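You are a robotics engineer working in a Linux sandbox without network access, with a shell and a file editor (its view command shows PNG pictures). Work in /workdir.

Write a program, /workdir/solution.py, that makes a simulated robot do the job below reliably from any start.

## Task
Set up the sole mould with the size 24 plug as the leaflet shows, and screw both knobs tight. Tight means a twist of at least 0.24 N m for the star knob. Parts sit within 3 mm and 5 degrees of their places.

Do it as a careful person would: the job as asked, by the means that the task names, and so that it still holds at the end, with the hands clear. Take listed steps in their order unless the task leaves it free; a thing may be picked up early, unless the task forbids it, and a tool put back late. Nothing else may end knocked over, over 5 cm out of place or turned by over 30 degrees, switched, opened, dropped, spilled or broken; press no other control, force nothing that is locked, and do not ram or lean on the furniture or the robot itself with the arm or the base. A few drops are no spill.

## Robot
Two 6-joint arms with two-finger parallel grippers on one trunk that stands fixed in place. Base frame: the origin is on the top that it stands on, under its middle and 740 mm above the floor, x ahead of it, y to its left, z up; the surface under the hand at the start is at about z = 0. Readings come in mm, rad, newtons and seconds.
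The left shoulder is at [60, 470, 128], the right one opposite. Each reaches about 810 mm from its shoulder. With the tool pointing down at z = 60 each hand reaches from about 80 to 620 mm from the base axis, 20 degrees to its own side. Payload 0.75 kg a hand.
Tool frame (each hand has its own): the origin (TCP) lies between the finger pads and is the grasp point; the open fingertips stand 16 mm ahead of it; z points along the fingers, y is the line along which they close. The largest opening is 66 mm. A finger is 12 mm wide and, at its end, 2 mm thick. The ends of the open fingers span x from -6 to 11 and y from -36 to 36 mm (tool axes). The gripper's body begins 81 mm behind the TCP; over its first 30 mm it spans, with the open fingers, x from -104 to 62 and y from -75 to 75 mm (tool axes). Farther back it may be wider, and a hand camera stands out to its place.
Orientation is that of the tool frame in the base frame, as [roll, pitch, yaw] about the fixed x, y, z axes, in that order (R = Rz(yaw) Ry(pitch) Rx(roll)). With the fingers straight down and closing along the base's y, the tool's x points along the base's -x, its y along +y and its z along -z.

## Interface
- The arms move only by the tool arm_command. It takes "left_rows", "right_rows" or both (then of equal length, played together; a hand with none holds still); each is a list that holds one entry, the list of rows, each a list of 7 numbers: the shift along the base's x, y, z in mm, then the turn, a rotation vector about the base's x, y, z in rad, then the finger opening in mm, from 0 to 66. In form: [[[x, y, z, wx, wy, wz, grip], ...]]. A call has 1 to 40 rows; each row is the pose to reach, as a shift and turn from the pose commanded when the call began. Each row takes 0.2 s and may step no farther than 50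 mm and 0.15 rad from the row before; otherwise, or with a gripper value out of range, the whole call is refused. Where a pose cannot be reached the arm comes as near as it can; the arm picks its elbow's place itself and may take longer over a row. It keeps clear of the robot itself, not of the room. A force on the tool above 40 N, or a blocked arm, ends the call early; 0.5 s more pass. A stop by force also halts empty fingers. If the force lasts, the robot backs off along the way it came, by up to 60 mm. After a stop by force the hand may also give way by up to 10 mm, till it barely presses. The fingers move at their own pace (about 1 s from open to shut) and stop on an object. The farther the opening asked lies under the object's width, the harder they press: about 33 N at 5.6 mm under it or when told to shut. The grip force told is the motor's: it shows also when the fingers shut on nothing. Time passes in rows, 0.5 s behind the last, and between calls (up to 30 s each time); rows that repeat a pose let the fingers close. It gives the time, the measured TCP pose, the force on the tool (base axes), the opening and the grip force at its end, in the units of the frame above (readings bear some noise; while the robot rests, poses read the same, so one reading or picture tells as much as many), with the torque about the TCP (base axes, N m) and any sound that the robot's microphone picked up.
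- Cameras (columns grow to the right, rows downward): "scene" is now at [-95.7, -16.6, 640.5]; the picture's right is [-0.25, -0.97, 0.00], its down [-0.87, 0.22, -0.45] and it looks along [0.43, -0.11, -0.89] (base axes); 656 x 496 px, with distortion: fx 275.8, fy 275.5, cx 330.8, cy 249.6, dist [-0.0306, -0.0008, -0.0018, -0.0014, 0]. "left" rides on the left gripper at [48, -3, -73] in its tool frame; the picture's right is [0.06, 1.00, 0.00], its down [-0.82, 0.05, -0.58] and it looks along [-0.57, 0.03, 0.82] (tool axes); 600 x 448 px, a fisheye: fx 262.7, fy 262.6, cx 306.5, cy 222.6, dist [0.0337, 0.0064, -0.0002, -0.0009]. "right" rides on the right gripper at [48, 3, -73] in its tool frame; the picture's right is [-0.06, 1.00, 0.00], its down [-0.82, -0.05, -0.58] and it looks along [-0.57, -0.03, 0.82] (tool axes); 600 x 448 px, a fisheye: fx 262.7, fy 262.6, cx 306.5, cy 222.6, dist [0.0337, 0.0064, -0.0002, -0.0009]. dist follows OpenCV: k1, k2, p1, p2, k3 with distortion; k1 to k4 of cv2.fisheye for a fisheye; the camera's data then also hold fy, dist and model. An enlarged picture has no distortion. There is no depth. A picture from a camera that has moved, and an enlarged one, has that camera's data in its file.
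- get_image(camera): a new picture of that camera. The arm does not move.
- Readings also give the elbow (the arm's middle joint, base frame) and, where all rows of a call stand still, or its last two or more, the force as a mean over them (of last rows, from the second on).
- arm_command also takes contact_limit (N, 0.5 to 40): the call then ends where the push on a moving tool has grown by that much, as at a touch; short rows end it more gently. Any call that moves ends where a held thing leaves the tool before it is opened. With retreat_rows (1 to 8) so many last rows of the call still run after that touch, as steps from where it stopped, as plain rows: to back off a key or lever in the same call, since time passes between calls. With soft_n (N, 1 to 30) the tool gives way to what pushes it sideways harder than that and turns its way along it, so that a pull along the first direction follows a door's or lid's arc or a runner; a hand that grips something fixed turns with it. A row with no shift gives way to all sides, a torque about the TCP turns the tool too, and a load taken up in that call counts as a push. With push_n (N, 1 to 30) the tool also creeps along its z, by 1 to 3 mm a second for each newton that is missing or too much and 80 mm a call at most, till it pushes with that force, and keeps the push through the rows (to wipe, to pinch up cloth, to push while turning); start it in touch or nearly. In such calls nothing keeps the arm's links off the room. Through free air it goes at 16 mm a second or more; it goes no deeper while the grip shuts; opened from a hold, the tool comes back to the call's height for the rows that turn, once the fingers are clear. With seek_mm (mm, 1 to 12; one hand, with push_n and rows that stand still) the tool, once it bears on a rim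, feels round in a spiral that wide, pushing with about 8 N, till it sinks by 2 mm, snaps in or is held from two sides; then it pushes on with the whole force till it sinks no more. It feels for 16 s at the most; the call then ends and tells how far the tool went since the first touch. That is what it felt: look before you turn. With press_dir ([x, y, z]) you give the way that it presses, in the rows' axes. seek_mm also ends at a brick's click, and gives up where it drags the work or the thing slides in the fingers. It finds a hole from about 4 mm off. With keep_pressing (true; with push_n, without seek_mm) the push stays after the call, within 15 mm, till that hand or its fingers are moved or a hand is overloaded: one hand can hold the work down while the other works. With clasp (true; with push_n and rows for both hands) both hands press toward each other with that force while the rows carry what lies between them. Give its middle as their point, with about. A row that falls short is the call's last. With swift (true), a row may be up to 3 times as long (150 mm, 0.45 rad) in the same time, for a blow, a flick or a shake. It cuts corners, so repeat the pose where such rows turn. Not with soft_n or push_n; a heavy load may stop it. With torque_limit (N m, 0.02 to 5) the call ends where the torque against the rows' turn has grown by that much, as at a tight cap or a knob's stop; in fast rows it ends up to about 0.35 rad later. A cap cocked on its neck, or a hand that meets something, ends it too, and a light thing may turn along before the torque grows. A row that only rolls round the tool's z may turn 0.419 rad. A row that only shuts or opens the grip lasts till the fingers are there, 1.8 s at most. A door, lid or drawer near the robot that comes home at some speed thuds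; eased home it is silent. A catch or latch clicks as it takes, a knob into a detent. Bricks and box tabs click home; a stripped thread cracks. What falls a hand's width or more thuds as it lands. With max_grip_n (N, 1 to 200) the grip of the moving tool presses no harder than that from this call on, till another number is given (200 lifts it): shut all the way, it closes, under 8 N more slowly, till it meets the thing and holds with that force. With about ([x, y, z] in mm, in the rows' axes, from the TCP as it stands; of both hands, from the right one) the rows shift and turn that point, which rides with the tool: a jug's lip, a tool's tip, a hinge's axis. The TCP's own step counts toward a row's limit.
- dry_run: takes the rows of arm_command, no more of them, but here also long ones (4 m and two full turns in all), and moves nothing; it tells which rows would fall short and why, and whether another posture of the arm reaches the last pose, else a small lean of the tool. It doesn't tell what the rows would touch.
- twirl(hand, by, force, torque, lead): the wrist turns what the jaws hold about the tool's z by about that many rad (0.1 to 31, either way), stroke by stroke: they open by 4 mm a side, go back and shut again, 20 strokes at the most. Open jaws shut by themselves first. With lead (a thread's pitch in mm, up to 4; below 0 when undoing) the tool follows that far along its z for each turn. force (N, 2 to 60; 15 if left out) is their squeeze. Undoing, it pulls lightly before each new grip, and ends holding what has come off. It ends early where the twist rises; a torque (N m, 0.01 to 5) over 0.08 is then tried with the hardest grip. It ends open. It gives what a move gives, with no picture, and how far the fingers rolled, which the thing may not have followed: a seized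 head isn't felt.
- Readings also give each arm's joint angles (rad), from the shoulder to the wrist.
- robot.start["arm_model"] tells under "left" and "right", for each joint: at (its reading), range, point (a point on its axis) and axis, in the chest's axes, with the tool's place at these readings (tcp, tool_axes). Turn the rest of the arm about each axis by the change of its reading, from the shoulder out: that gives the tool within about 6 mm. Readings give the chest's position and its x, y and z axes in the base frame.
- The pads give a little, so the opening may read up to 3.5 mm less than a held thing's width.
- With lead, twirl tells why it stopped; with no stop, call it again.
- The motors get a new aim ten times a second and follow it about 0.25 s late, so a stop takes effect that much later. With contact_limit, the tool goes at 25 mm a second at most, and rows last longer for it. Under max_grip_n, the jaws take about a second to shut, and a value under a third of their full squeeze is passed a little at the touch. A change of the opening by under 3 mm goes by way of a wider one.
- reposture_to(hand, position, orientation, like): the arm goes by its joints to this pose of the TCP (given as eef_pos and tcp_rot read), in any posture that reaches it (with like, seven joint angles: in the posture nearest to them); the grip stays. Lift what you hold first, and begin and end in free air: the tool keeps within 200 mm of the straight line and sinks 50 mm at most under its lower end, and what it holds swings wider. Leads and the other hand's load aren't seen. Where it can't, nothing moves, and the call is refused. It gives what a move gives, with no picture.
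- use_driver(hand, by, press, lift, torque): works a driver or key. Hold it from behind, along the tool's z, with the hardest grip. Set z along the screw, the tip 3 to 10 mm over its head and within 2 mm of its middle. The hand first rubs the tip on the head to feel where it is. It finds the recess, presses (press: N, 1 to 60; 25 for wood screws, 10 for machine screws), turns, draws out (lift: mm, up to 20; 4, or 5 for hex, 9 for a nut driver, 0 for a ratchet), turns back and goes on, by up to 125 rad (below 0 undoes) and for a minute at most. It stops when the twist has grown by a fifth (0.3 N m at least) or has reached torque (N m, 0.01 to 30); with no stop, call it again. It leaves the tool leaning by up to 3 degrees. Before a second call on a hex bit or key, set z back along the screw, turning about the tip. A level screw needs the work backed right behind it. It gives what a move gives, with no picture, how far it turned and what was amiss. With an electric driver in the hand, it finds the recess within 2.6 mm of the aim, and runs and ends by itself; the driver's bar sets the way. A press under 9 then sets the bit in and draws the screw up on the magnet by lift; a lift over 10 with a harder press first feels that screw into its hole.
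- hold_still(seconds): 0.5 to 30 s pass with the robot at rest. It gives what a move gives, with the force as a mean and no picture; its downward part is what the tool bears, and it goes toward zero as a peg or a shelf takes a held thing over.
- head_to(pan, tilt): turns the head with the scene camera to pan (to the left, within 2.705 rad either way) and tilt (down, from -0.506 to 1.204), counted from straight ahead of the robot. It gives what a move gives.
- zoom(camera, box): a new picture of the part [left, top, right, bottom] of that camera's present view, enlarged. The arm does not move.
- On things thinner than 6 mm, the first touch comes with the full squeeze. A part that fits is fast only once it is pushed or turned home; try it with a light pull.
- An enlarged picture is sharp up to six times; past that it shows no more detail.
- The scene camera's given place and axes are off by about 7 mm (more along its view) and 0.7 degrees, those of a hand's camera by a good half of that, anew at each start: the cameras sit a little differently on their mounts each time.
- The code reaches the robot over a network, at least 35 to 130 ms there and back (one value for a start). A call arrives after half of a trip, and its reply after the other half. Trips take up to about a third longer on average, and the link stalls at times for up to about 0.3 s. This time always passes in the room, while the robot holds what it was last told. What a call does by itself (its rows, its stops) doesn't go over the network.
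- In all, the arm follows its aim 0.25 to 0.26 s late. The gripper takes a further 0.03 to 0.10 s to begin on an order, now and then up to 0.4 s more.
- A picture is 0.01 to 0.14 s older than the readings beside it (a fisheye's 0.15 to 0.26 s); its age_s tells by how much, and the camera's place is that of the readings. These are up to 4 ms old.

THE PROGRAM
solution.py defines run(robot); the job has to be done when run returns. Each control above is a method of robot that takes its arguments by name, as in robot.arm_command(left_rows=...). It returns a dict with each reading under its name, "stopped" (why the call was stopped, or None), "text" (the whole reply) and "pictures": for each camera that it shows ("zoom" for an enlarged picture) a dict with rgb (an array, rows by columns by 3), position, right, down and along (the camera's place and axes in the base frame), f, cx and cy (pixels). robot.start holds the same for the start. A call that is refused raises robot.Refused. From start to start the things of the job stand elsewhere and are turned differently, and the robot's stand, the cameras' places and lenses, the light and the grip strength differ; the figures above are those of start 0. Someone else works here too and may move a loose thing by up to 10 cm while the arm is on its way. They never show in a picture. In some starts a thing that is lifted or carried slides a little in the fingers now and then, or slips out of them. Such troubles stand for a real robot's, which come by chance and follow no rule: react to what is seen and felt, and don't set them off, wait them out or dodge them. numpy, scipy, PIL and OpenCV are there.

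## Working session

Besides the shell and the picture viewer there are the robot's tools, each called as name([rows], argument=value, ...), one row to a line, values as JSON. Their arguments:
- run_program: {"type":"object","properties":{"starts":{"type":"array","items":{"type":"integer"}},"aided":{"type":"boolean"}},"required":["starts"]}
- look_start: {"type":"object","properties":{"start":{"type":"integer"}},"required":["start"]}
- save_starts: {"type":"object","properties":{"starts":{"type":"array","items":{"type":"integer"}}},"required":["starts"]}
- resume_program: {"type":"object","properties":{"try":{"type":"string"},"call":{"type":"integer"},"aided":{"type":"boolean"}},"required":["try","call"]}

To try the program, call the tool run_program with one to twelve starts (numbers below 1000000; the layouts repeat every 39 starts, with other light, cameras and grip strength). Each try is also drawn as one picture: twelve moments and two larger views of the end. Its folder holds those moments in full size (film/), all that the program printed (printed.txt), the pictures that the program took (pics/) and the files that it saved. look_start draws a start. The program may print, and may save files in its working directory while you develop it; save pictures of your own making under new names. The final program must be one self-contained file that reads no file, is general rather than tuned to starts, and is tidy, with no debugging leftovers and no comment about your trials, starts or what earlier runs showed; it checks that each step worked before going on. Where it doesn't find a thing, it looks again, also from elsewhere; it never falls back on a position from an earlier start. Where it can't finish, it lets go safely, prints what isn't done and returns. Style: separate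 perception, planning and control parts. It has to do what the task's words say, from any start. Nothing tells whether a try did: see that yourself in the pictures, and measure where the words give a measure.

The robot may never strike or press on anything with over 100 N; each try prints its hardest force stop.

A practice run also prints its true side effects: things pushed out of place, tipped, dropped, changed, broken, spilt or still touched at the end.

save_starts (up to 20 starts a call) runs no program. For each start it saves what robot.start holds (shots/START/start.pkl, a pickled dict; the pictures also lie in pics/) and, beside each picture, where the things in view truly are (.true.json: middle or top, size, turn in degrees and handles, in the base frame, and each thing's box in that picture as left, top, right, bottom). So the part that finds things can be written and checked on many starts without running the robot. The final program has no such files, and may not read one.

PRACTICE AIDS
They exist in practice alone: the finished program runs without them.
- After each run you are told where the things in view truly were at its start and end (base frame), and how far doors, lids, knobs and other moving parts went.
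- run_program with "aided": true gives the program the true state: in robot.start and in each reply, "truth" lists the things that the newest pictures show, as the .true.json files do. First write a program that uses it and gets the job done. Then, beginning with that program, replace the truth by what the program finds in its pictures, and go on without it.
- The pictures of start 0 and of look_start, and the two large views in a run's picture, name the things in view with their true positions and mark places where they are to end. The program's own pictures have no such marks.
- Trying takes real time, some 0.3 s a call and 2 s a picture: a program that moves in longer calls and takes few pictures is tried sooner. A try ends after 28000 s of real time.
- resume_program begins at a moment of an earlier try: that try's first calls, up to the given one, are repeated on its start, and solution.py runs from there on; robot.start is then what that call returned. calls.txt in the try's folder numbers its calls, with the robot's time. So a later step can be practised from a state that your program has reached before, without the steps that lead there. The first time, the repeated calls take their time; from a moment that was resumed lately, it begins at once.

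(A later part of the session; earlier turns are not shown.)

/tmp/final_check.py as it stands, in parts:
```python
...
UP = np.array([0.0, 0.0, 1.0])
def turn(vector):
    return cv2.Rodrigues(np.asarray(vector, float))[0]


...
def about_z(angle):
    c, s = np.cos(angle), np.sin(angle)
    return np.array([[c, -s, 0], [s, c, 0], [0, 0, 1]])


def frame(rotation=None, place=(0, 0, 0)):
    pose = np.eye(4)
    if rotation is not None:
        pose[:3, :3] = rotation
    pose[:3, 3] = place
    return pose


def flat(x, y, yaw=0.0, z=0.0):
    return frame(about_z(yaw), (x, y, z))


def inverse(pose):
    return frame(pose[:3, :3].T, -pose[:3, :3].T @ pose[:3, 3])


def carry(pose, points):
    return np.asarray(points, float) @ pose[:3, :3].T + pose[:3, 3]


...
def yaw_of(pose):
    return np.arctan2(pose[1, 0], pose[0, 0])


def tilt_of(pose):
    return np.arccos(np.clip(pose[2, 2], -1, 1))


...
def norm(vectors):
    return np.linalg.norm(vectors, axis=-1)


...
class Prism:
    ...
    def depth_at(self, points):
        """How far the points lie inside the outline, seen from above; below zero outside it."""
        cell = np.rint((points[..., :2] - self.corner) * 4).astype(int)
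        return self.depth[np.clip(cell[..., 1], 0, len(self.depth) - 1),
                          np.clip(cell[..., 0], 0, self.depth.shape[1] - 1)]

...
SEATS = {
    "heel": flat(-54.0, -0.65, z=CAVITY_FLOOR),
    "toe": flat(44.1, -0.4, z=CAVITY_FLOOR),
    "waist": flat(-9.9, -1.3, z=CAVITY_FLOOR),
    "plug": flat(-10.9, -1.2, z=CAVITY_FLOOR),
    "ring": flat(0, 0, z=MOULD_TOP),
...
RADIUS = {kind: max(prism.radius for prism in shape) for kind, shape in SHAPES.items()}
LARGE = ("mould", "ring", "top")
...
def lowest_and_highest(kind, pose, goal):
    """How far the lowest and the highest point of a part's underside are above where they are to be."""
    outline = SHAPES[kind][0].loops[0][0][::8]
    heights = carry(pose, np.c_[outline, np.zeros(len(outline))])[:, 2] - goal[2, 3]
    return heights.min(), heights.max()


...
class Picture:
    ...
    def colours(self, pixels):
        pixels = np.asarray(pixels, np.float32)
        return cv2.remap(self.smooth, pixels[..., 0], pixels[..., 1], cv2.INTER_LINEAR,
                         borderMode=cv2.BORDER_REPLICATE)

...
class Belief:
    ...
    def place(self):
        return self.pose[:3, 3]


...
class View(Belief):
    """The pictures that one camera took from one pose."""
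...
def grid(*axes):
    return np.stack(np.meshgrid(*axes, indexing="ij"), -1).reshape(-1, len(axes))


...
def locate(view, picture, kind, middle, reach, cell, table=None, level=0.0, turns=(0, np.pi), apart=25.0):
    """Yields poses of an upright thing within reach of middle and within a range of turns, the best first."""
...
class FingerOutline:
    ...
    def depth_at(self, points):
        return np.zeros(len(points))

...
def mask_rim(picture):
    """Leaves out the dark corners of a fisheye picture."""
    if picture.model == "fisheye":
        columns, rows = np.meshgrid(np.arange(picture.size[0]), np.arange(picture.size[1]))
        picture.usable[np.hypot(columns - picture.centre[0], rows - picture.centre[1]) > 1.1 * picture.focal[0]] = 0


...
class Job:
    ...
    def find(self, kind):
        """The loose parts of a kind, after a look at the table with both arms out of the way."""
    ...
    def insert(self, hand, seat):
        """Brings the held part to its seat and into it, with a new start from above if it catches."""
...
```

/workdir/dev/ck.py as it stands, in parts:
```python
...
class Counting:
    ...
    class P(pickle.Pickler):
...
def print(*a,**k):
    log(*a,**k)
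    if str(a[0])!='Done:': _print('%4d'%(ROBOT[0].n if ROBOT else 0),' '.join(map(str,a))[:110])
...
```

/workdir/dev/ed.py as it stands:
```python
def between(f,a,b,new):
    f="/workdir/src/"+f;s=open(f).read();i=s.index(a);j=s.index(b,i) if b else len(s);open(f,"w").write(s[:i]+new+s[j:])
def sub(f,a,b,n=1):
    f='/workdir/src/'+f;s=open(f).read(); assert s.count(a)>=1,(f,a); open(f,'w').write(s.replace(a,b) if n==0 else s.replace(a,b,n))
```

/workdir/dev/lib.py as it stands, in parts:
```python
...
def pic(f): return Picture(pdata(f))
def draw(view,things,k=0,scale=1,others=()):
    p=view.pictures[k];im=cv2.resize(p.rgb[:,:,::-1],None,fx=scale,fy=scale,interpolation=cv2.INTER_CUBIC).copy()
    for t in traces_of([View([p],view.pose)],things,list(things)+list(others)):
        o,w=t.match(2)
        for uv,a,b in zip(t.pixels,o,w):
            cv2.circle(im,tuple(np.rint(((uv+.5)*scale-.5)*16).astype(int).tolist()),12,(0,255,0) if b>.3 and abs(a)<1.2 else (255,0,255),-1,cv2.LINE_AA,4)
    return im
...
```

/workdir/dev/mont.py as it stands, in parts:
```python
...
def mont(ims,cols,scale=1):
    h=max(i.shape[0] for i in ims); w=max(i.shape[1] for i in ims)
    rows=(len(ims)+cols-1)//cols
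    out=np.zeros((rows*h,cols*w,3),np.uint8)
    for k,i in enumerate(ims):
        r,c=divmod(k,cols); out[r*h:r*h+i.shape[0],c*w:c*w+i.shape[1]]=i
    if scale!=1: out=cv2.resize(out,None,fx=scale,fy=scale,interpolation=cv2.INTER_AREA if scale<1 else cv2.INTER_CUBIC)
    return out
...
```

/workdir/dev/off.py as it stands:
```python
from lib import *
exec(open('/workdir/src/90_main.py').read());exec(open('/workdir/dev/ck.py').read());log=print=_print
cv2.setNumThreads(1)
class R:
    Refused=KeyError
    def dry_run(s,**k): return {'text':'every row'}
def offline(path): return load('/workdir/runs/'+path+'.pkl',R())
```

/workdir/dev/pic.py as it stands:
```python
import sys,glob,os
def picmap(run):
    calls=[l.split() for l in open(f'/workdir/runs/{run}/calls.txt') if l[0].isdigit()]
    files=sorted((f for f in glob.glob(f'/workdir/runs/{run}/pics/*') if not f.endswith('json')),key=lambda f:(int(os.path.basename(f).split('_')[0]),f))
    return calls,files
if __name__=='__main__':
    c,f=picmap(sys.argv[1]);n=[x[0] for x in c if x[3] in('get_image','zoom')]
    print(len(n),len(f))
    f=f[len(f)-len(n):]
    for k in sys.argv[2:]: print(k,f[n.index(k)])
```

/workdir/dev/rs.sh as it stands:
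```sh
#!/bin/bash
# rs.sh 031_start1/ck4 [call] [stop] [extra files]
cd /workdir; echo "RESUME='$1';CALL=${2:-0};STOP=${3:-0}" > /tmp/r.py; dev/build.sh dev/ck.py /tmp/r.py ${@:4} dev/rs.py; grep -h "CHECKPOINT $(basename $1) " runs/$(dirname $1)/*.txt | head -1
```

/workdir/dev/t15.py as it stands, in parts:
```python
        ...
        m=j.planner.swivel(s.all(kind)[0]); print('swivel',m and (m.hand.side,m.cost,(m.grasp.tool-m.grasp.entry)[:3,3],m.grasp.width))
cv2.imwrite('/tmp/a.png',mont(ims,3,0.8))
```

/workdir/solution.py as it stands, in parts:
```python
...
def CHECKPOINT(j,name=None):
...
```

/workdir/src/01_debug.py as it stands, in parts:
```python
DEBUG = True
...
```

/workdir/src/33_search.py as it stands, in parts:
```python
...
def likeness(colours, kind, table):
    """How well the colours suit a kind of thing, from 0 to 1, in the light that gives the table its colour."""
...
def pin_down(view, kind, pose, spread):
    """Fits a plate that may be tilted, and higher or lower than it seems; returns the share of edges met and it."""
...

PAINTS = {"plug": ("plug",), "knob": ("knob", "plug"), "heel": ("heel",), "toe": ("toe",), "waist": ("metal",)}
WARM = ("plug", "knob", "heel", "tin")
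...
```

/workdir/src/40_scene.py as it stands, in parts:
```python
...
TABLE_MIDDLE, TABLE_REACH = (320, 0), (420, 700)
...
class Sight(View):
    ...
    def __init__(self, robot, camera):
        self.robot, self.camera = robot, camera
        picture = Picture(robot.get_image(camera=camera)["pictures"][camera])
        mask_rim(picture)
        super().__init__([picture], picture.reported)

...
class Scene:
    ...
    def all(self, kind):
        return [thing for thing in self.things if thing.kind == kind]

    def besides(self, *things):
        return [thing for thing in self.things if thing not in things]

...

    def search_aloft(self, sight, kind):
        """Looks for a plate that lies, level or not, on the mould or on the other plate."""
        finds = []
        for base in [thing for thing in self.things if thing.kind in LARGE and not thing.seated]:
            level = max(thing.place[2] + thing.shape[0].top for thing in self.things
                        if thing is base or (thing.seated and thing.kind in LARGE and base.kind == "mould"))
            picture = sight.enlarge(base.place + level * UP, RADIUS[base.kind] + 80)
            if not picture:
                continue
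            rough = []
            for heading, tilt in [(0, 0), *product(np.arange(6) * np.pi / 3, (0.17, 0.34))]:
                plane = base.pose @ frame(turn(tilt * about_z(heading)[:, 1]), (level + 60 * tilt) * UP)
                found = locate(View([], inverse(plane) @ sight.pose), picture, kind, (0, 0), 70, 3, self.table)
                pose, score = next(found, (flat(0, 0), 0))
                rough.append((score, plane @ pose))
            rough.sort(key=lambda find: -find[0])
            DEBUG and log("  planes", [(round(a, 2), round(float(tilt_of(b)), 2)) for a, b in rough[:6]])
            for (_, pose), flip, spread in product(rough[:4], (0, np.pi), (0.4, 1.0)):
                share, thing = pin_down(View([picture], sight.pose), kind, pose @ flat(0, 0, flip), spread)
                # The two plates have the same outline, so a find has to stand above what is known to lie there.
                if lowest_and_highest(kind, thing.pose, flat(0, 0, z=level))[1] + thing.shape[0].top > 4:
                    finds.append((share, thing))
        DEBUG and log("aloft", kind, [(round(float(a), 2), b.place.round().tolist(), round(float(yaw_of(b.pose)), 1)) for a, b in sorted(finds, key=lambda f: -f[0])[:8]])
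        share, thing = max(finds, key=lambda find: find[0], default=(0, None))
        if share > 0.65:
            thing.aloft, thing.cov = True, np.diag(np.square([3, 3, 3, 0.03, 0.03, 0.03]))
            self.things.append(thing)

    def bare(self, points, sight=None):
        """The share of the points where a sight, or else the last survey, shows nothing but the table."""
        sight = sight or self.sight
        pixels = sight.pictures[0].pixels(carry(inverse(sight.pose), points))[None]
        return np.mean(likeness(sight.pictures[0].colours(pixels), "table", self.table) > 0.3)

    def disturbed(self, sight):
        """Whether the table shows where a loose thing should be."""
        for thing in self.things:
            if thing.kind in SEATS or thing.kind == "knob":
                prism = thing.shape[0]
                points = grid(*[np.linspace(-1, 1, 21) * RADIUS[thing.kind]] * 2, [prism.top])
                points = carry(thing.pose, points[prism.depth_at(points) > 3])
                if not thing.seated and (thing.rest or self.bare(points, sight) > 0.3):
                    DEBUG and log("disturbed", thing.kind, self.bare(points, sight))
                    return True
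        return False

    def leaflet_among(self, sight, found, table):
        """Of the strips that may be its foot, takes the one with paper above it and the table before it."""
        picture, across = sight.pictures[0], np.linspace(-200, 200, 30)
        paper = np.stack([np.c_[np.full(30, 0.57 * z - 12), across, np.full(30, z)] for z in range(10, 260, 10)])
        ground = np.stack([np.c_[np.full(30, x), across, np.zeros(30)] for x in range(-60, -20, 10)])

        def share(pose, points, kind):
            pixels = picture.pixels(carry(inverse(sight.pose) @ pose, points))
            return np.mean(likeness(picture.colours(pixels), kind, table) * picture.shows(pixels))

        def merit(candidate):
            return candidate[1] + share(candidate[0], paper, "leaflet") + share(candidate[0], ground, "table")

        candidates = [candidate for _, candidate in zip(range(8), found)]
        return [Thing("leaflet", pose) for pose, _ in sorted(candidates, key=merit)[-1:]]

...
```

```bash
cd /workdir/dev; export OMP_NUM_THREADS=1 OPENBLAS_NUM_THREADS=1; sed -n 75,90p ../src/40_scene.py; sed -n 490,510p ../runs/061_start66/calls.txt; cat > /tmp/t.py <<'E'
import sys;sys.path.insert(0,'/workdir/dev')
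from off import *
from pic import picmap
import time
def picat(run,k):
    c,f=picmap(run);n=[x[0] for x in c if x[3] in('get_image','zoom')];f=f[len(f)-len(n):];return f[n.index(str(k))]
j=offline('061_start66/ck5');s=j.scene
c,f=picmap('061_start66');ks=[int(x[0]) for x in c if x[3] in('get_image','zoom') and 492<int(x[0])<510];print(ks)
p=pic(picat('061_start66',ks[0]));mask_rim(p)
v=View([p],p.reported@s.mount)
for level in (0,10,20):
    t=time.time()
    print(level,[(q[:2,3].round().tolist(),round(np.degrees(yaw_of(q))),round(sc,2)) for _,(q,sc) in zip(range(6),locate(v,p,'top',TABLE_MIDDLE,TABLE_REACH,4,s.table,level=level,apart=60))],time.time()-t)
ims=[cv2.resize(cv2.imread(picat('061_start66',k)),(492,372)) for k in ks[:3]+ks[-3:]]
cv2.imwrite('/tmp/a.png',mont(ims,3))
E
python3 /tmp/t.py
```

```text
        if self.mount is None:
            sight.cov = np.diag(np.square(CAMERA_SPREAD))
        else:
            sight.pose = sight.pose @ self.mount
        return sight

    def survey(self, sight):
        """Finds all things that are not in their seats yet; forgets those that are not where they were."""
        table, pictures = sight.table_colour(), []
        self.things = [thing for thing in self.things if thing.seated or thing.kind == "mould"]
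        for kind, cell in SEARCH_CELLS.items():
            turns = (0, 0.8) if kind == "leaflet" else (0, np.pi)
            found = locate(sight, sight.pictures[0], kind, TABLE_MIDDLE, TABLE_REACH, cell, table, turns=turns)
            if kind == "leaflet":
                self.things += self.leaflet_among(sight, found, table)
            for _ in range(12):
490 630.1 s dry_run
491 630.2 s dry_run
492 633.9 s arm_command
493 635.5 s arm_command
494 636.6 s arm_command
495 636.7 s dry_run
496 638.9 s arm_command
497 639.9 s head_to
498 641.0 s hold_still
499 641.0 s get_image
500 642.4 s zoom
501 643.2 s zoom
502 643.9 s zoom
503 645.1 s zoom
504 645.2 s zoom
505 645.5 s zoom
506 645.7 s zoom
507 646.0 s zoom
508 646.0 s zoom
509 651.6 s dry_run
510 651.8 s dry_run
[499, 500, 501, 502, 503, 504, 505, 506, 507, 508]
0 [([364.0, -268.0], 153, 1.22), ([544.0, 140.0], -168, 0.64), ([424.0, -300.0], -27, 0.64), ([504.0, -144.0], -86, 0.63), ([304.0, -24.0], -90, 0.61), ([492.0, 84.0], -86, 0.58)] 2.0882019996643066
10 [([356.0, -264.0], 153, 1.2), ([328.0, -64.0], 90, 0.68), ([412.0, -292.0], -27, 0.64), ([532.0, 136.0], -168, 0.64), ([492.0, -136.0], -86, 0.61), ([-80.0, 564.0], 90, 0.54)] 1.9806790351867676
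20 [([352.0, -264.0], 153, 1.15), ([324.0, -64.0], 90, 0.72), ([484.0, -132.0], -86, 0.62), ([524.0, 136.0], -168, 0.62), ([408.0, -292.0], -27, 0.62), ([-76.0, 556.0], 90, 0.57)] 1.8009061813354492
```

View /tmp/a.png

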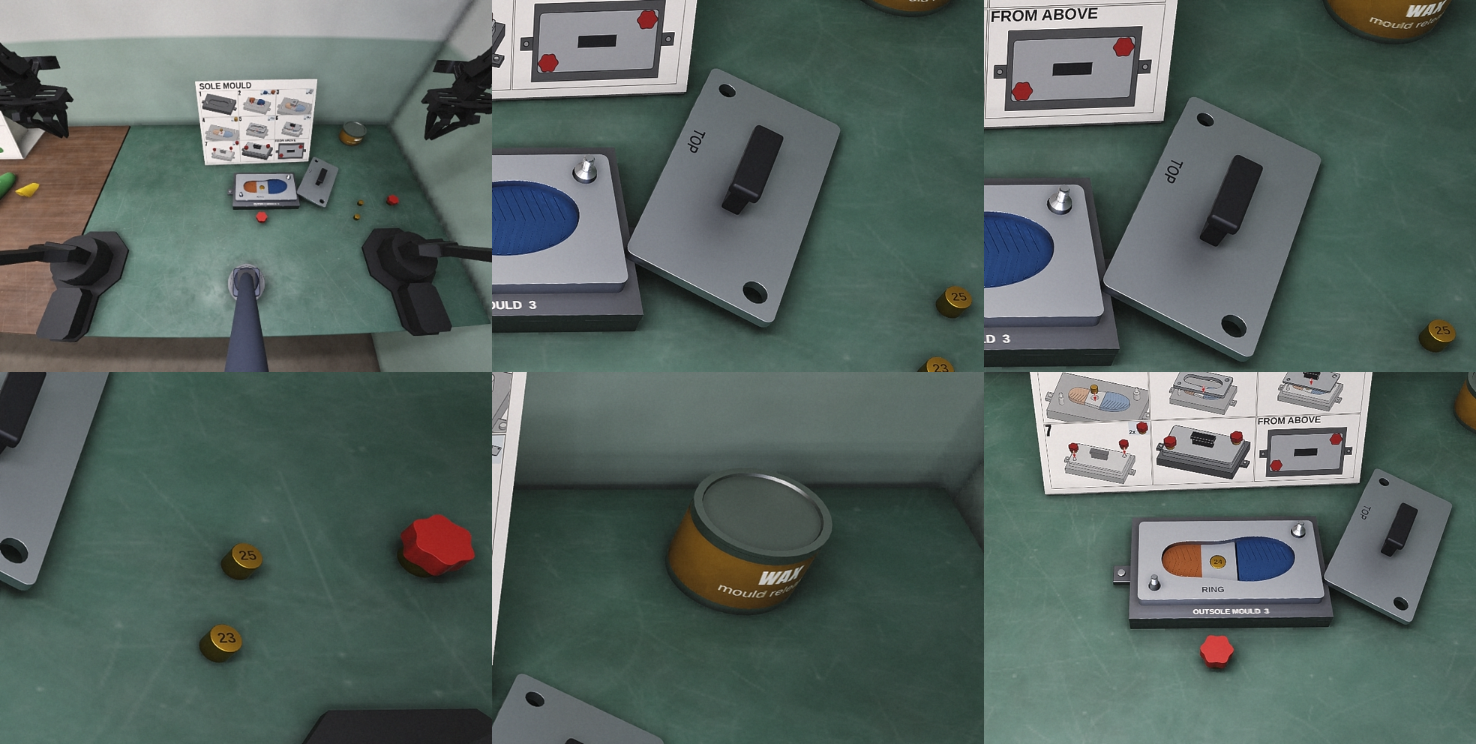

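```bash
cd /workdir/dev; export OMP_NUM_THREADS=1 OPENBLAS_NUM_THREADS=1; cat > /tmp/e.py <<'E'
import sys;sys.path.insert(0,'/workdir/dev')
from ed import *
between('40_scene.py','''    def search_aloft(self''','''    def bare(self''','''    def perches(self, sight, kind):
        """Where a plate may lie other than flat on the table: the pose of each place, its level and its radius."""
        bases = [thing for thing in self.things if thing.kind in LARGE and not thing.seated]
        for base in bases:
            level = max(thing.place[2] + thing.shape[0].top for thing in self.things
                        if thing is base or (thing.seated and thing.kind in LARGE and base.kind == "mould"))
            yield base.pose, level, RADIUS[base.kind] + 80
        found = locate(sight, sight.pictures[0], kind, TABLE_MIDDLE, TABLE_REACH, 4, self.table, level=12, apart=60)
        for (pose, score), _ in zip(found, range(4)):
            if score > 0.7 and all(norm((pose[:3, 3] - base.place)[:2]) > 45 for base in bases):
                yield flat(*pose[:2, 3], yaw_of(pose)), 0.0, RADIUS[kind] + 40

    def search_aloft(self, sight, kind):
        """Looks for a plate that leans on something, or lies, level or not, on the mould or on the other plate."""
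        finds = []
        for site, level, radius in self.perches(sight, kind):
            picture = sight.enlarge(carry(site, level * UP), radius)
            if not picture:
                continue
            rough, view = [], View([picture], sight.pose)
            for heading, tilt in [(0, 0), *product(np.arange(6) * np.pi / 3, (0.17, 0.34))]:
                plane = site @ frame(turn(tilt * about_z(heading)[:, 1]), (level + 60 * tilt) * UP)
                found = locate(View([], inverse(plane) @ sight.pose), picture, kind, (0, 0), 70, 3, self.table)
                pose, score = next(found, (flat(0, 0), 0))
                rough.append((score, plane @ pose))
            rough.sort(key=lambda find: -find[0])
            DEBUG and log("  planes", [(round(a, 2), round(float(tilt_of(b)), 2)) for a, b in rough[:6]])
            for (_, pose), flip, spread in product(rough[:4], (0, np.pi), (0.4, 1.0)):
                share, thing = pin_down(view, kind, pose @ flat(0, 0, flip), spread)
                # The two plates have the same outline, so a find has to stand above what is known to lie there.
                if lowest_and_highest(kind, thing.pose, flat(0, 0, z=level))[1] + thing.shape[0].top > 4:
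                    finds.append((share * greyness(view, thing, self.table), thing))
        DEBUG and log("aloft", kind, [(round(float(a), 2), b.place.round().tolist(), round(float(yaw_of(b.pose)), 1)) for a, b in sorted(finds, key=lambda f: -f[0])[:8]])
        merit, thing = max(finds, key=lambda find: find[0], default=(0, None))
        if merit > 0.62:
            thing.aloft, thing.cov = True, np.diag(np.square([3, 3, 3, 0.03, 0.03, 0.03]))
            self.things.append(thing)

''')
sub('33_search.py','''PAINTS = {"plug"''','''def face_points(thing):
    """Points all over the upper face of a flat part."""
    prism = thing.shape[0]
    points = grid(*[np.linspace(-1, 1, 21) * RADIUS[thing.kind]] * 2, [prism.top])
    return carry(thing.pose, points[prism.depth_at(points) > 3])


def greyness(view, plate, table):
    """How much of a plate's face shows bare metal, from 0 to 1; a tenth may be hidden."""
    pixels = view.pictures[0].pixels(carry(inverse(view.pose), face_points(plate)))[None]
    DEBUG and log("   grey %.2f" % likeness(view.pictures[0].colours(pixels), "metal", table).mean())
    return min(1.0, likeness(view.pictures[0].colours(pixels), "metal", table).mean() / 0.9)


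PAINTS = {"plug"''')
between('40_scene.py','''    def disturbed(self''','''    def leaflet_among''','''    def disturbed(self, sight):
        """Whether the table shows where a loose thing should be."""
        return any(thing.rest or self.bare(face_points(thing), sight) > 0.3
                   for thing in self.things if thing.kind in (*SEATS, "knob") and not thing.seated)

''')
E
python3 /tmp/e.py; cat > t15.py <<'E'
from off import *
from pic import picmap
import time
def picat(run,k):
    c,f=picmap(run);n=[x[0] for x in c if x[3] in('get_image','zoom')];f=f[len(f)-len(n):];return f[n.index(str(k))]
globals()['DEBUG']=True
ims=[];G=[]
def log(*a):
    if 'grey' in a[0]: G.append(float(a[0].split()[1]))
    else: print(*a)
for run,ck,k,kind in (('061_start66',5,508,'top'),('061_start66',5,547,'top'),('054_start47',4,361,'ring'),('054_start47',4,401,'ring'),('054_start51',4,348,'ring'),('054_start53',4,327,'ring'),('054_start53',4,346,'ring'),('039_start13',4,286,'ring'),('048_start23',5,475,'top'),('048_start26',5,511,'top')):
    try: j=offline(run+'/ck%d'%ck)
    except Exception as e: print(run,e);continue
    s=j.scene
    s.things=s.besides(*s.all(kind))
    c,f=picmap(run);k0=max(int(x[0]) for x in c if x[3]=='get_image' and int(x[0])<k)
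    wide=pic(picat(run,k0));mask_rim(wide)
    pics=[pic(picat(run,q)) for q in range(k0+1,k+1)]
    class S(View):
        def enlarge(q,p,r):
            def cost(P):
                l=carry(inverse(q.pose),p);return norm(P.pixels(l)-P.size/2)/P.size[1]+abs(np.log(r*P.focal[0]/l[2]/(P.size[1]/2)))
            q.last=min(pics,key=cost);used.append(q.last);return q.last
    used=[];G.clear()
    sight=S([wide],wide.reported@s.mount);t=time.time()
    print(run);s.search_aloft(sight,kind);print('time %.1f'%(time.time()-t),'sites',len(used),np.array(G))
    if s.all(kind):
        ims.append(draw(View([sight.enlarge(s.all(kind)[0].place,160)],sight.pose),s.all(kind)));print('tilt',tilt_of(s.all(kind)[0].pose))
cv2.imwrite('/tmp/a.png',mont([cv2.resize(i,(492,372)) for i in ims],4,0.8))
E
python3 t15.py 2>&1 | cut -c1-260
```

```text
061_start66
  planes [(0.9, 0.17), (0.89, 0.17), (0.87, 0.0), (0.86, 0.34), (0.85, 0.34), (0.82, 0.17)]
   grey 0.72
   grey 0.75
   grey 0.75
   grey 0.78
   grey 0.78
   grey 0.79
   grey 0.78
  planes [(1.28, 0.0), (1.26, 0.17), (1.09, 0.17), (1.08, 0.17), (1.08, 0.17), (1.04, 0.17)]
   grey 0.92
   grey 0.92
   grey 0.92
   grey 0.92
   grey 0.92
   grey 0.92
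   grey 0.92
   grey 0.92
   grey 0.91
   grey 0.92
   grey 0.91
   grey 0.92
   grey 0.87
   grey 0.92
   grey 0.87
   grey 0.92
aloft top [(0.91, [356.0, -266.0, 11.0], 2.7), (0.91, [356.0, -266.0, 11.0], 2.7), (0.91, [356.0, -266.0, 11.0], 2.7), (0.91, [356.0, -266.0, 11.0], 2.7), (0.91, [356.0, -266.0, 11.0], 2.7), (0.9, [357.0, -266.0, 11.0], 2.7), (0.81, [356.0, -266.0, 11.0], -0.5
time 16.0 sites 2 []
tilt 0.1399479514940036
061_start66
  planes [(0.9, 0.17), (0.89, 0.17), (0.87, 0.0), (0.87, 0.34), (0.85, 0.34), (0.82, 0.17)]
   grey 0.76
   grey 0.79
   grey 0.72
   grey 0.79
   grey 0.78
  planes [(1.27, 0.0), (1.26, 0.17), (1.09, 0.17), (1.08, 0.17), (1.08, 0.17), (1.04, 0.17)]
   grey 0.92
   grey 0.92
   grey 0.92
   grey 0.92
   grey 0.92
   grey 0.92
   grey 0.92
   grey 0.92
   grey 0.91
   grey 0.92
   grey 0.89
   grey 0.92
   grey 0.87
   grey 0.92
   grey 0.87
   grey 0.92
aloft top [(0.9, [356.0, -266.0, 11.0], 2.7), (0.9, [356.0, -266.0, 11.0], 2.7), (0.9, [356.0, -266.0, 11.0], 2.7), (0.9, [357.0, -266.0, 11.0], 2.7), (0.82, [353.0, -264.0, 13.0], 2.7), (0.82, [353.0, -264.0, 13.0], 2.7), (0.81, [356.0, -266.0, 11.0], -0.5), 
time 14.6 sites 2 []
tilt 0.1397426315793423
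054_start47
  planes [(1.17, 0.17), (1.04, 0.17), (0.98, 0.34), (0.95, 0.0), (0.84, 0.17), (0.84, 0.17)]
   grey 1.00
   grey 1.00
   grey 1.00
   grey 1.00
   grey 1.00
   grey 1.00
   grey 1.00
   grey 1.00
   grey 1.00
   grey 1.00
   grey 1.00
   grey 1.00
   grey 0.99
   grey 1.00
   grey 0.99
   grey 1.00
  planes [(0.98, 0.0), (0.84, 0.17), (0.78, 0.17), (0.75, 0.17), (0.71, 0.17), (0.63, 0.34)]
   grey 0.94
   grey 0.93
   grey 0.94
   grey 0.82
   grey 0.84
   grey 0.86
   grey 0.88
   grey 0.93
   grey 0.94
aloft ring [(0.97, [372.0, -63.0, 46.0], -1.4), (0.97, [372.0, -63.0, 46.0], -1.5), (0.97, [372.0, -63.0, 46.0], -1.4), (0.97, [372.0, -63.0, 46.0], -1.5), (0.97, [373.0, -63.0, 45.0], -1.5), (0.97, [372.0, -63.0, 46.0], -1.5), (0.79, [383.0, -67.0, 32.0], -1.
time 13.8 sites 2 []
tilt 0.17041754688736538
054_start47
  planes [(1.2, 0.17), (1.06, 0.17), (0.97, 0.34), (0.94, 0.0), (0.86, 0.17), (0.84, 0.17)]
   grey 1.00
   grey 1.00
   grey 1.00
   grey 1.00
   grey 1.00
   grey 1.00
   grey 1.00
   grey 1.00
   grey 1.00
   grey 1.00
   grey 1.00
   grey 1.00
   grey 0.99
   grey 1.00
   grey 0.96
   grey 1.00
  planes [(0.98, 0.0), (0.84, 0.17), (0.78, 0.17), (0.76, 0.17), (0.71, 0.17), (0.63, 0.34)]
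   grey 0.94
   grey 0.93
   grey 0.94
   grey 0.85
   grey 0.85
   grey 0.85
   grey 0.93
   grey 0.94
aloft ring [(0.97, [372.0, -63.0, 46.0], -1.5), (0.97, [372.0, -63.0, 46.0], -1.5), (0.97, [372.0, -63.0, 46.0], -1.5), (0.97, [372.0, -63.0, 46.0], -1.5), (0.97, [372.0, -63.0, 45.0], -1.5), (0.97, [372.0, -63.0, 46.0], -1.5), (0.72, [389.0, -69.0, 26.0], -1.
time 17.6 sites 2 []
tilt 0.16638493175199784
054_start51
  planes [(0.97, 0.0), (0.79, 0.17), (0.75, 0.17), (0.74, 0.17), (0.72, 0.17), (0.64, 0.17)]
   grey 0.94
   grey 0.95
   grey 0.95
   grey 0.94
   grey 0.95
   grey 0.94
  planes [(0.93, 0.17), (0.92, 0.17), (0.9, 0.0), (0.87, 0.17), (0.84, 0.17), (0.83, 0.34)]
   grey 1.00
   grey 1.00
   grey 1.00
   grey 1.00
   grey 1.00
   grey 1.00
   grey 1.00
   grey 1.00
   grey 1.00
   grey 1.00
   grey 1.00
   grey 1.00
   grey 1.00
   grey 1.00
   grey 1.00
   grey 1.00
aloft ring [(0.96, [366.0, 34.0, 46.0], -1.7), (0.96, [366.0, 34.0, 46.0], -1.7), (0.96, [366.0, 34.0, 46.0], -1.7), (0.96, [366.0, 34.0, 46.0], -1.7), (0.96, [366.0, 34.0, 46.0], -1.7), (0.96, [366.0, 34.0, 45.0], -1.7), (0.95, [367.0, 34.0, 45.0], -1.7), (0.
time 14.1 sites 2 []
tilt 0.15455411254914078
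054_start53
  planes [(0.99, 0.0), (0.77, 0.17), (0.69, 0.17), (0.68, 0.17), (0.68, 0.17), (0.68, 0.34)]
   grey 0.93
   grey 0.93
   grey 0.93
   grey 0.93
   grey 0.93
   grey 0.92
   grey 0.92
   grey 0.93
   grey 0.94
   grey 0.93
   grey 0.93
  planes [(0.77, 0.17), (0.76, 0.17), (0.75, 0.34), (0.65, 0.34), (0.64, 0.34), (0.63, 0.0)]
   grey 0.99
   grey 1.00
   grey 0.98
   grey 1.00
   grey 0.99
   grey 1.00
   grey 0.99
   grey 1.00
   grey 1.00
   grey 1.00
   grey 1.00
   grey 1.00
   grey 0.96
   grey 0.95
   grey 0.95
   grey 0.95
aloft ring [(0.95, [378.0, -30.0, 43.0], -1.6), (0.95, [378.0, -30.0, 43.0], -1.6), (0.95, [378.0, -30.0, 43.0], -1.6), (0.76, [387.0, -30.0, 32.0], -1.6), (0.7, [378.0, -30.0, 43.0], 1.5), (0.7, [378.0, -30.0, 43.0], 1.5), (0.7, [378.0, -30.0, 43.0], 1.5), (0
time 14.8 sites 2 []
tilt 0.32440216883034767
054_start53
  planes [(0.99, 0.0), (0.77, 0.17), (0.7, 0.17), (0.68, 0.17), (0.68, 0.17), (0.67, 0.34)]
   grey 0.93
   grey 0.93
   grey 0.93
   grey 0.93
   grey 0.93
   grey 0.93
   grey 0.93
   grey 0.93
   grey 0.93
   grey 0.93
   grey 0.88
   grey 0.93
   grey 0.93
  planes [(0.77, 0.17), (0.75, 0.17), (0.74, 0.34), (0.65, 0.34), (0.64, 0.34), (0.63, 0.0)]
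   grey 0.99
   grey 1.00
   grey 0.98
   grey 1.00
   grey 1.00
   grey 1.00
   grey 0.99
   grey 1.00
   grey 1.00
   grey 1.00
   grey 1.00
   grey 1.00
   grey 0.96
   grey 0.94
   grey 0.97
   grey 0.97
aloft ring [(0.95, [378.0, -30.0, 43.0], -1.6), (0.95, [378.0, -30.0, 43.0], -1.6), (0.95, [378.0, -30.0, 43.0], -1.6), (0.94, [379.0, -30.0, 42.0], -1.6), (0.93, [380.0, -30.0, 41.0], -1.6), (0.7, [378.0, -30.0, 43.0], 1.5), (0.7, [378.0, -30.0, 43.0], 1.5), 
time 13.4 sites 2 []
tilt 0.32456402826049874
039_start13
  planes [(1.1, 0.0), (1.03, 0.17), (1.01, 0.17), (0.98, 0.17), (0.97, 0.17), (0.94, 0.34)]
   grey 1.00
   grey 1.00
   grey 1.00
   grey 1.00
   grey 1.00
   grey 1.00
   grey 1.00
   grey 1.00
   grey 1.00
   grey 1.00
   grey 1.00
   grey 1.00
   grey 1.00
   grey 1.00
   grey 1.00
   grey 1.00
  planes [(0.98, 0.0), (0.79, 0.17), (0.7, 0.17), (0.69, 0.17), (0.69, 0.17), (0.68, 0.34)]
   grey 0.93
   grey 0.93
   grey 0.93
   grey 0.93
   grey 0.93
   grey 0.94
   grey 0.93
   grey 0.93
   grey 0.93
   grey 0.93
   grey 0.93
   grey 0.93
   grey 0.93
aloft ring [(0.87, [366.0, -65.0, 26.0], -1.6), (0.87, [366.0, -65.0, 27.0], -1.6), (0.87, [366.0, -65.0, 26.0], -1.6), (0.87, [366.0, -65.0, 26.0], -1.6), (0.87, [366.0, -65.0, 26.0], -1.6), (0.87, [366.0, -65.0, 26.0], -1.6), (0.87, [365.0, -65.0, 27.0], -1.
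time 15.2 sites 2 []
tilt 0.0026311900442440666
048_start23
  planes [(1.08, 0.0), (1.0, 0.17), (0.98, 0.17), (0.96, 0.34), (0.94, 0.17), (0.92, 0.34)]
   grey 0.96
   grey 0.96
   grey 0.96
   grey 0.96
   grey 0.91
   grey 0.96
   grey 0.96
   grey 0.96
   grey 0.95
   grey 0.96
   grey 0.91
   grey 0.96
   grey 0.95
   grey 0.91
   grey 0.96
   grey 0.96
aloft top [(0.97, [309.0, -67.0, 38.0], -1.6), (0.97, [309.0, -67.0, 38.0], -1.6), (0.97, [309.0, -67.0, 38.0], -1.6), (0.97, [309.0, -67.0, 38.0], -1.6), (0.9, [309.0, -67.0, 38.0], 1.6), (0.9, [309.0, -67.0, 38.0], 1.6), (0.9, [309.0, -67.0, 38.0], 1.6), (0.
time 9.5 sites 1 []
tilt 0.002556146846754228
048_start26
  planes [(1.08, 0.0), (1.02, 0.17), (1.0, 0.17), (0.96, 0.34), (0.96, 0.17), (0.95, 0.34)]
   grey 0.95
   grey 0.95
   grey 0.95
   grey 0.95
   grey 0.96
   grey 0.95
   grey 0.96
   grey 0.95
   grey 0.96
   grey 0.95
   grey 0.96
   grey 0.95
   grey 0.96
   grey 0.96
   grey 0.96
   grey 0.96
aloft top [(0.91, [319.0, -19.0, 38.0], -1.6), (0.91, [319.0, -19.0, 38.0], -1.6), (0.91, [319.0, -19.0, 38.0], -1.6), (0.91, [319.0, -19.0, 38.0], -1.6), (0.85, [319.0, -19.0, 38.0], 1.6), (0.85, [319.0, -19.0, 38.0], 1.6), (0.85, [319.0, -19.0, 38.0], 1.6), 
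time 9.1 sites 1 []
tilt 0.004346664657251372
```

View /tmp/a.png

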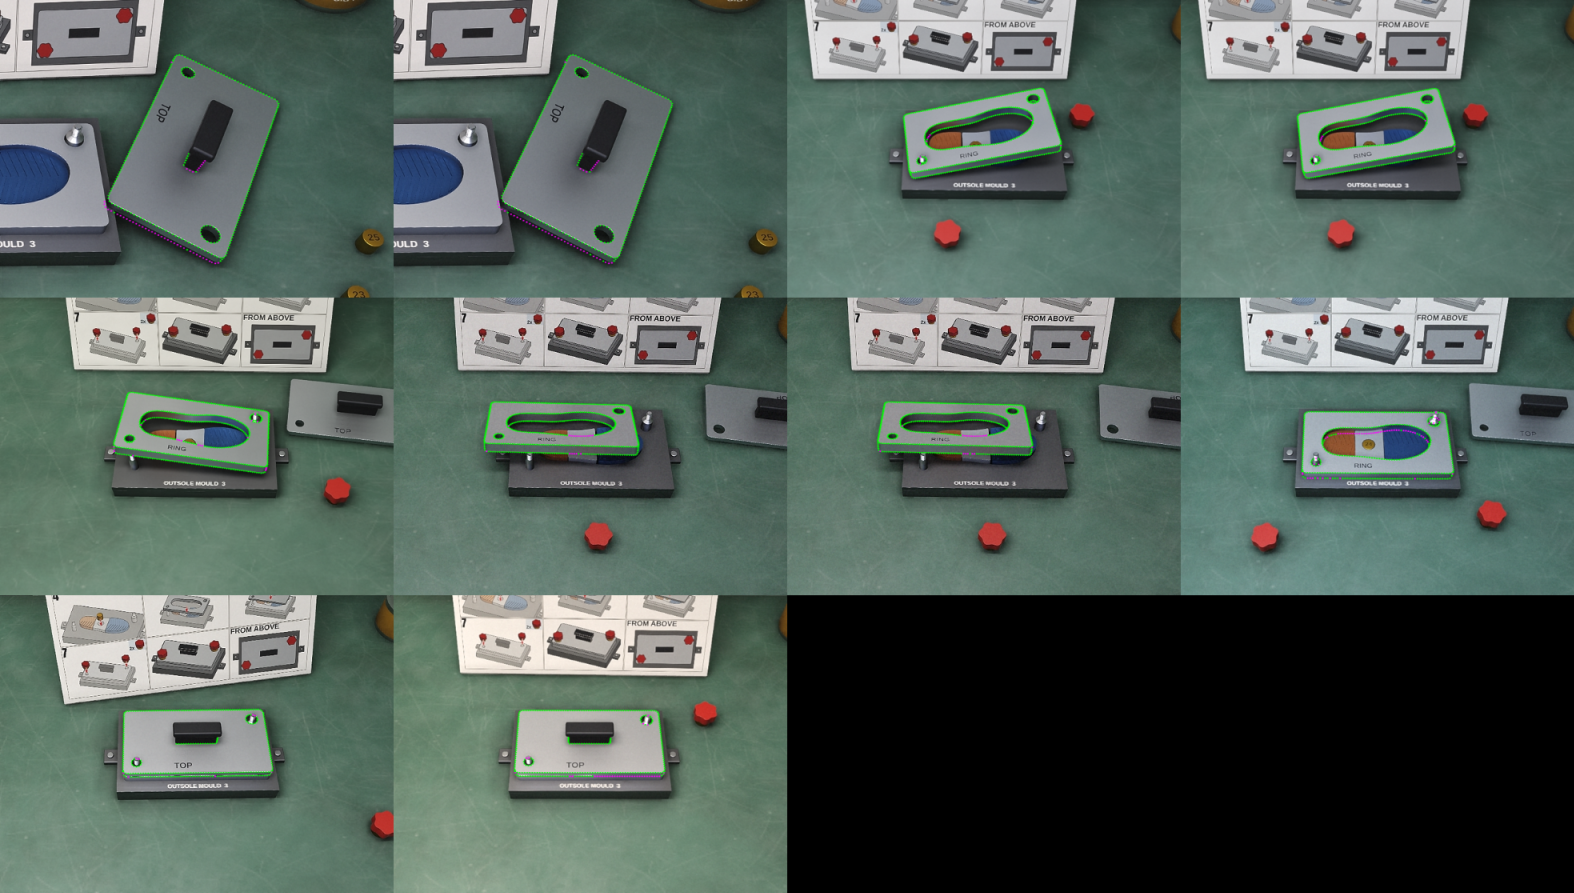

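```bash
cd /workdir/dev; export OMP_NUM_THREADS=1 OPENBLAS_NUM_THREADS=1; cat > /tmp/e.py <<'E'
import sys;sys.path.insert(0,'/workdir/dev')
from ed import *
sub('33_search.py','''    DEBUG and log("   grey %.2f" % likeness(view.pictures[0].colours(pixels), "metal", table).mean())\n''','')
sub('40_scene.py','if merit > 0.62:','if merit > 0.7:')
E
python3 /tmp/e.py; cd ..; dev/rs.sh 061_start66/ck5 496 6
```

```text
 466 CHECKPOINT ck5 466 603.1 real 779
```

resume_program(try="061_start66", call=496, aided=true)

```text
start 66: the program ran to its end; ended at 810 s after 130 calls; force stops 0; side effects: none; picture: runs/062_start66/film.png
truly, at the start (base frame, mm): heel insert middle [235.0, 161.0, 8.0], turned 35.0 degrees; waist insert middle [122.0, 208.0, 8.0], turned 174.0 degrees; toe insert middle [230.0, 280.0, 8.0], turned 18.0 degrees; size plug middle [501.0, -289.0, 8.0], turned -75.0 degrees; ring plate middle [374.0, 296.0, 7.0], turned 91.0 degrees; top plate middle [348.0, -376.0, 22.0], turned 87.0 degrees; star knob middle [264.0, -525.0, 14.0], turned 45.0 degrees; star knob middle [204.0, -52.0, 14.0], turned 87.0 degrees; mould leaflet middle [548.0, -44.0, 133.0], turned -88.0 degrees; size plug middle [205.0, -380.0, 8.0], turned -90.0 degrees; size plug middle [260.0, -410.0, 8.0], turned -90.0 degrees
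truly, at the end (base frame, mm): heel insert middle [315.0, -16.0, 26.0], turned -91.0 degrees; waist insert middle [313.0, -59.0, 26.0], turned -90.0 degrees; toe insert middle [315.0, -114.0, 26.0], turned -90.0 degrees; size plug middle [314.0, -58.0, 26.0], turned -90.0 degrees; ring plate middle [315.0, -70.0, 33.0], turned -90.0 degrees; top plate middle [315.0, -69.0, 59.0], turned -90.0 degrees; star knob middle [264.0, -525.0, 14.0], turned 45.0 degrees; star knob middle [204.0, -52.0, 14.0], turned 87.0 degrees; size plug middle [260.0, -410.0, 8.0], turned -90.0 degrees; size plug middle [205.0, -380.0, 8.0], turned -90.0 degrees; sealed wax tin middle [595.0, -470.0, 30.0], turned -78.0 degrees
 537 Setback: the right arm was stopped: stopped in row 9 (right hand): the held thing left the tool; the commanded
```

```bash
cd /workdir; export OMP_NUM_THREADS=1 OPENBLAS_NUM_THREADS=1; grep -h "MOVE\|Setback\|sits\|aloft\|Done\|gripped" runs/062_start66/log.txt | cut -c1-140; cp -r src bak/src063; python3 dev/final.py; grep -c "DEBUG\|RESUME\|CHECKPOINT\|open(" solution.py; sed -n 1,40p solution.py; grep -n "#" solution.py | grep -v "=====" | cut -c1-170
```

```text
 513 aloft top [(0.91, [356.0, -266.0, 11.0], 2.7), (0.91, [356.0, -266.0, 11.0], 2.7), (0.91, [356.0, -266.0, 11.0], 2.7), (0.91, [356.0, -
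 519   sits top -40.0 -12.6 [  42.4 -203.   -26.3    4.9    8.5 -118.2]
 522 MOVE top right 0.14 w 21.0 slant 0.14 rest 0.0 True [ 357. -266.   11.] (np.float64(0.0), array([315., -63.]))
 536   gripped 21.6 21.0 32.9
 537 Setback: the right arm was stopped: stopped in row 9 (right hand): the held thing left the tool; the commanded pose is now the measured
 554 aloft top [(0.91, [359.0, -264.0, 11.0], 2.7), (0.91, [359.0, -264.0, 11.0], 2.7), (0.91, [359.0, -264.0, 11.0], 2.7), (0.91, [359.0, -
 560   sits top -40.0 -12.4 [  44.8 -201.8  -26.2    4.9    8.6 -117.7]
 563 MOVE top right 0.14 w 21.0 slant 0.14 rest 0.0 True [ 359. -265.   11.] (np.float64(0.0), array([315., -63.]))
 577   gripped 21.6 21.0 33.2
 624   sits top 0.0 0.5 [-0.   0.3  0.3 -0.1  0.1 -0.2]
 624 Done: top plate
unused in edge_points {'eye', 'spacing'}
unused in hides {'margin', 'eye'}
never used set()
undefined set()
2646 lines
0
"""Sets up the sole mould: heel and toe, waist, size 24 plug, ring plate, top plate, two knobs.

The file has four parts: geometry (frames, the arms, the shapes of the parts), perception, planning and
control. Lengths are in mm, angles in rad. Poses are 4 x 4 matrices in the world frame, which is the base
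frame as the scene camera sees it, levelled on the table top.
"""
import re
from itertools import product

import cv2
import numpy as np
from scipy.interpolate import CubicSpline
from scipy.spatial.transform import Rotation


class Setback(Exception):
    """A step did not work; it may work after a new look at the table."""


# ======================================================================================================
# Geometry
# ======================================================================================================

UP = np.array([0.0, 0.0, 1.0])


def turn(vector):
    return cv2.Rodrigues(np.asarray(vector, float))[0]


def turn_vector(rotation):
    return Rotation.from_matrix(rotation).as_rotvec()


def about_y(angle):
    c, s = np.cos(angle), np.sin(angle)
    return np.array([[c, 0, s], [0, 1, 0], [-s, 0, c]])


def about_z(angle):
21:# Geometry
104:# ---- The arms. Joints: waist, shoulder, elbow, forearm roll, wrist pitch, wrist roll. ----
151:# ---- Shapes. A part's frame lies under its middle, with x from heel to toe. ----
261:# Where each part's frame lies in the mould's frame when the part is in its place.
302:# Turns an insert over about its length, which leaves its outline nearly the same.
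304:# The slope of the tread's lines on the tops of heel and toe.
306:# The tilts at which a round part that has fallen may come to rest.
347:# Perception
568:            # Neighbouring points share their errors, so a long trace counts for less per point.
616:# ---- Searching ----
913:# ---- The fingers as the hand's camera sees them, in the tool's frame; y counts outward from the pad. ----
991:# ---- Where the hands truly are ----
1054:# ---- The things on the table ----
1235:            # Its ends look alike but for the digits: suppose that the end in view bears them, then check.
1276:                # The two plates have the same outline, so a find has to stand above what is known to lie there.
1355:# ---- The hands' cameras ----
1457:# Planning
1461:# The mould is bolted down near a corner of the room; the walls are this far behind it and to its right.
1467:# Where a part may be gripped: middle, heading of the closing line, width, height of the fingertips, cost.
1478:# How far a fallen plug or knob is swung over, and the tilt at which an insert is left to fall flat.
1482:# Heights above a part's seat: of the rims that it has to pass, where it is let go, and where it is well clear.
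1488:# Ways round: how far to rise and to draw the arm in or out, and how far the waist may swing toward the trunk.
1515:        # Seen end on, a held plug is hard to tell from the rim of its hole.
1517:        # The toe is nearly as wide as the jaws open, so they slide on from its tip.
1617:    # Room to spare from the robot's own body, and what it costs to make do with it.
1850:# Control
2101:# Where the hands wait, as x, distance to the side and z, and the head's pan and tilt, for each way of looking.
2104:# Heel and toe go in a little short of their ends, and are then pushed there to make room for the waist.
2106:# How far a part's underside may seem to stand above its seat; a knob has only to be on its thread.
2108:# The twist that is read on a tight knob, in N m: what is asked, plus the wrist's friction and a margin.
2110:# How far a knob sinks for each radian, and how far the wrist is wound either way.
2130:        # A fit to a picture that shows nothing of use ends in one of the last three.
2133:    # -- Looking --
2235:    # -- Picking and placing --
2385:            # The plate hides the mould from the hand's camera, so this gets its bearings beside it first.
2488:    # -- The knobs --
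2545:    # -- The steps --
```

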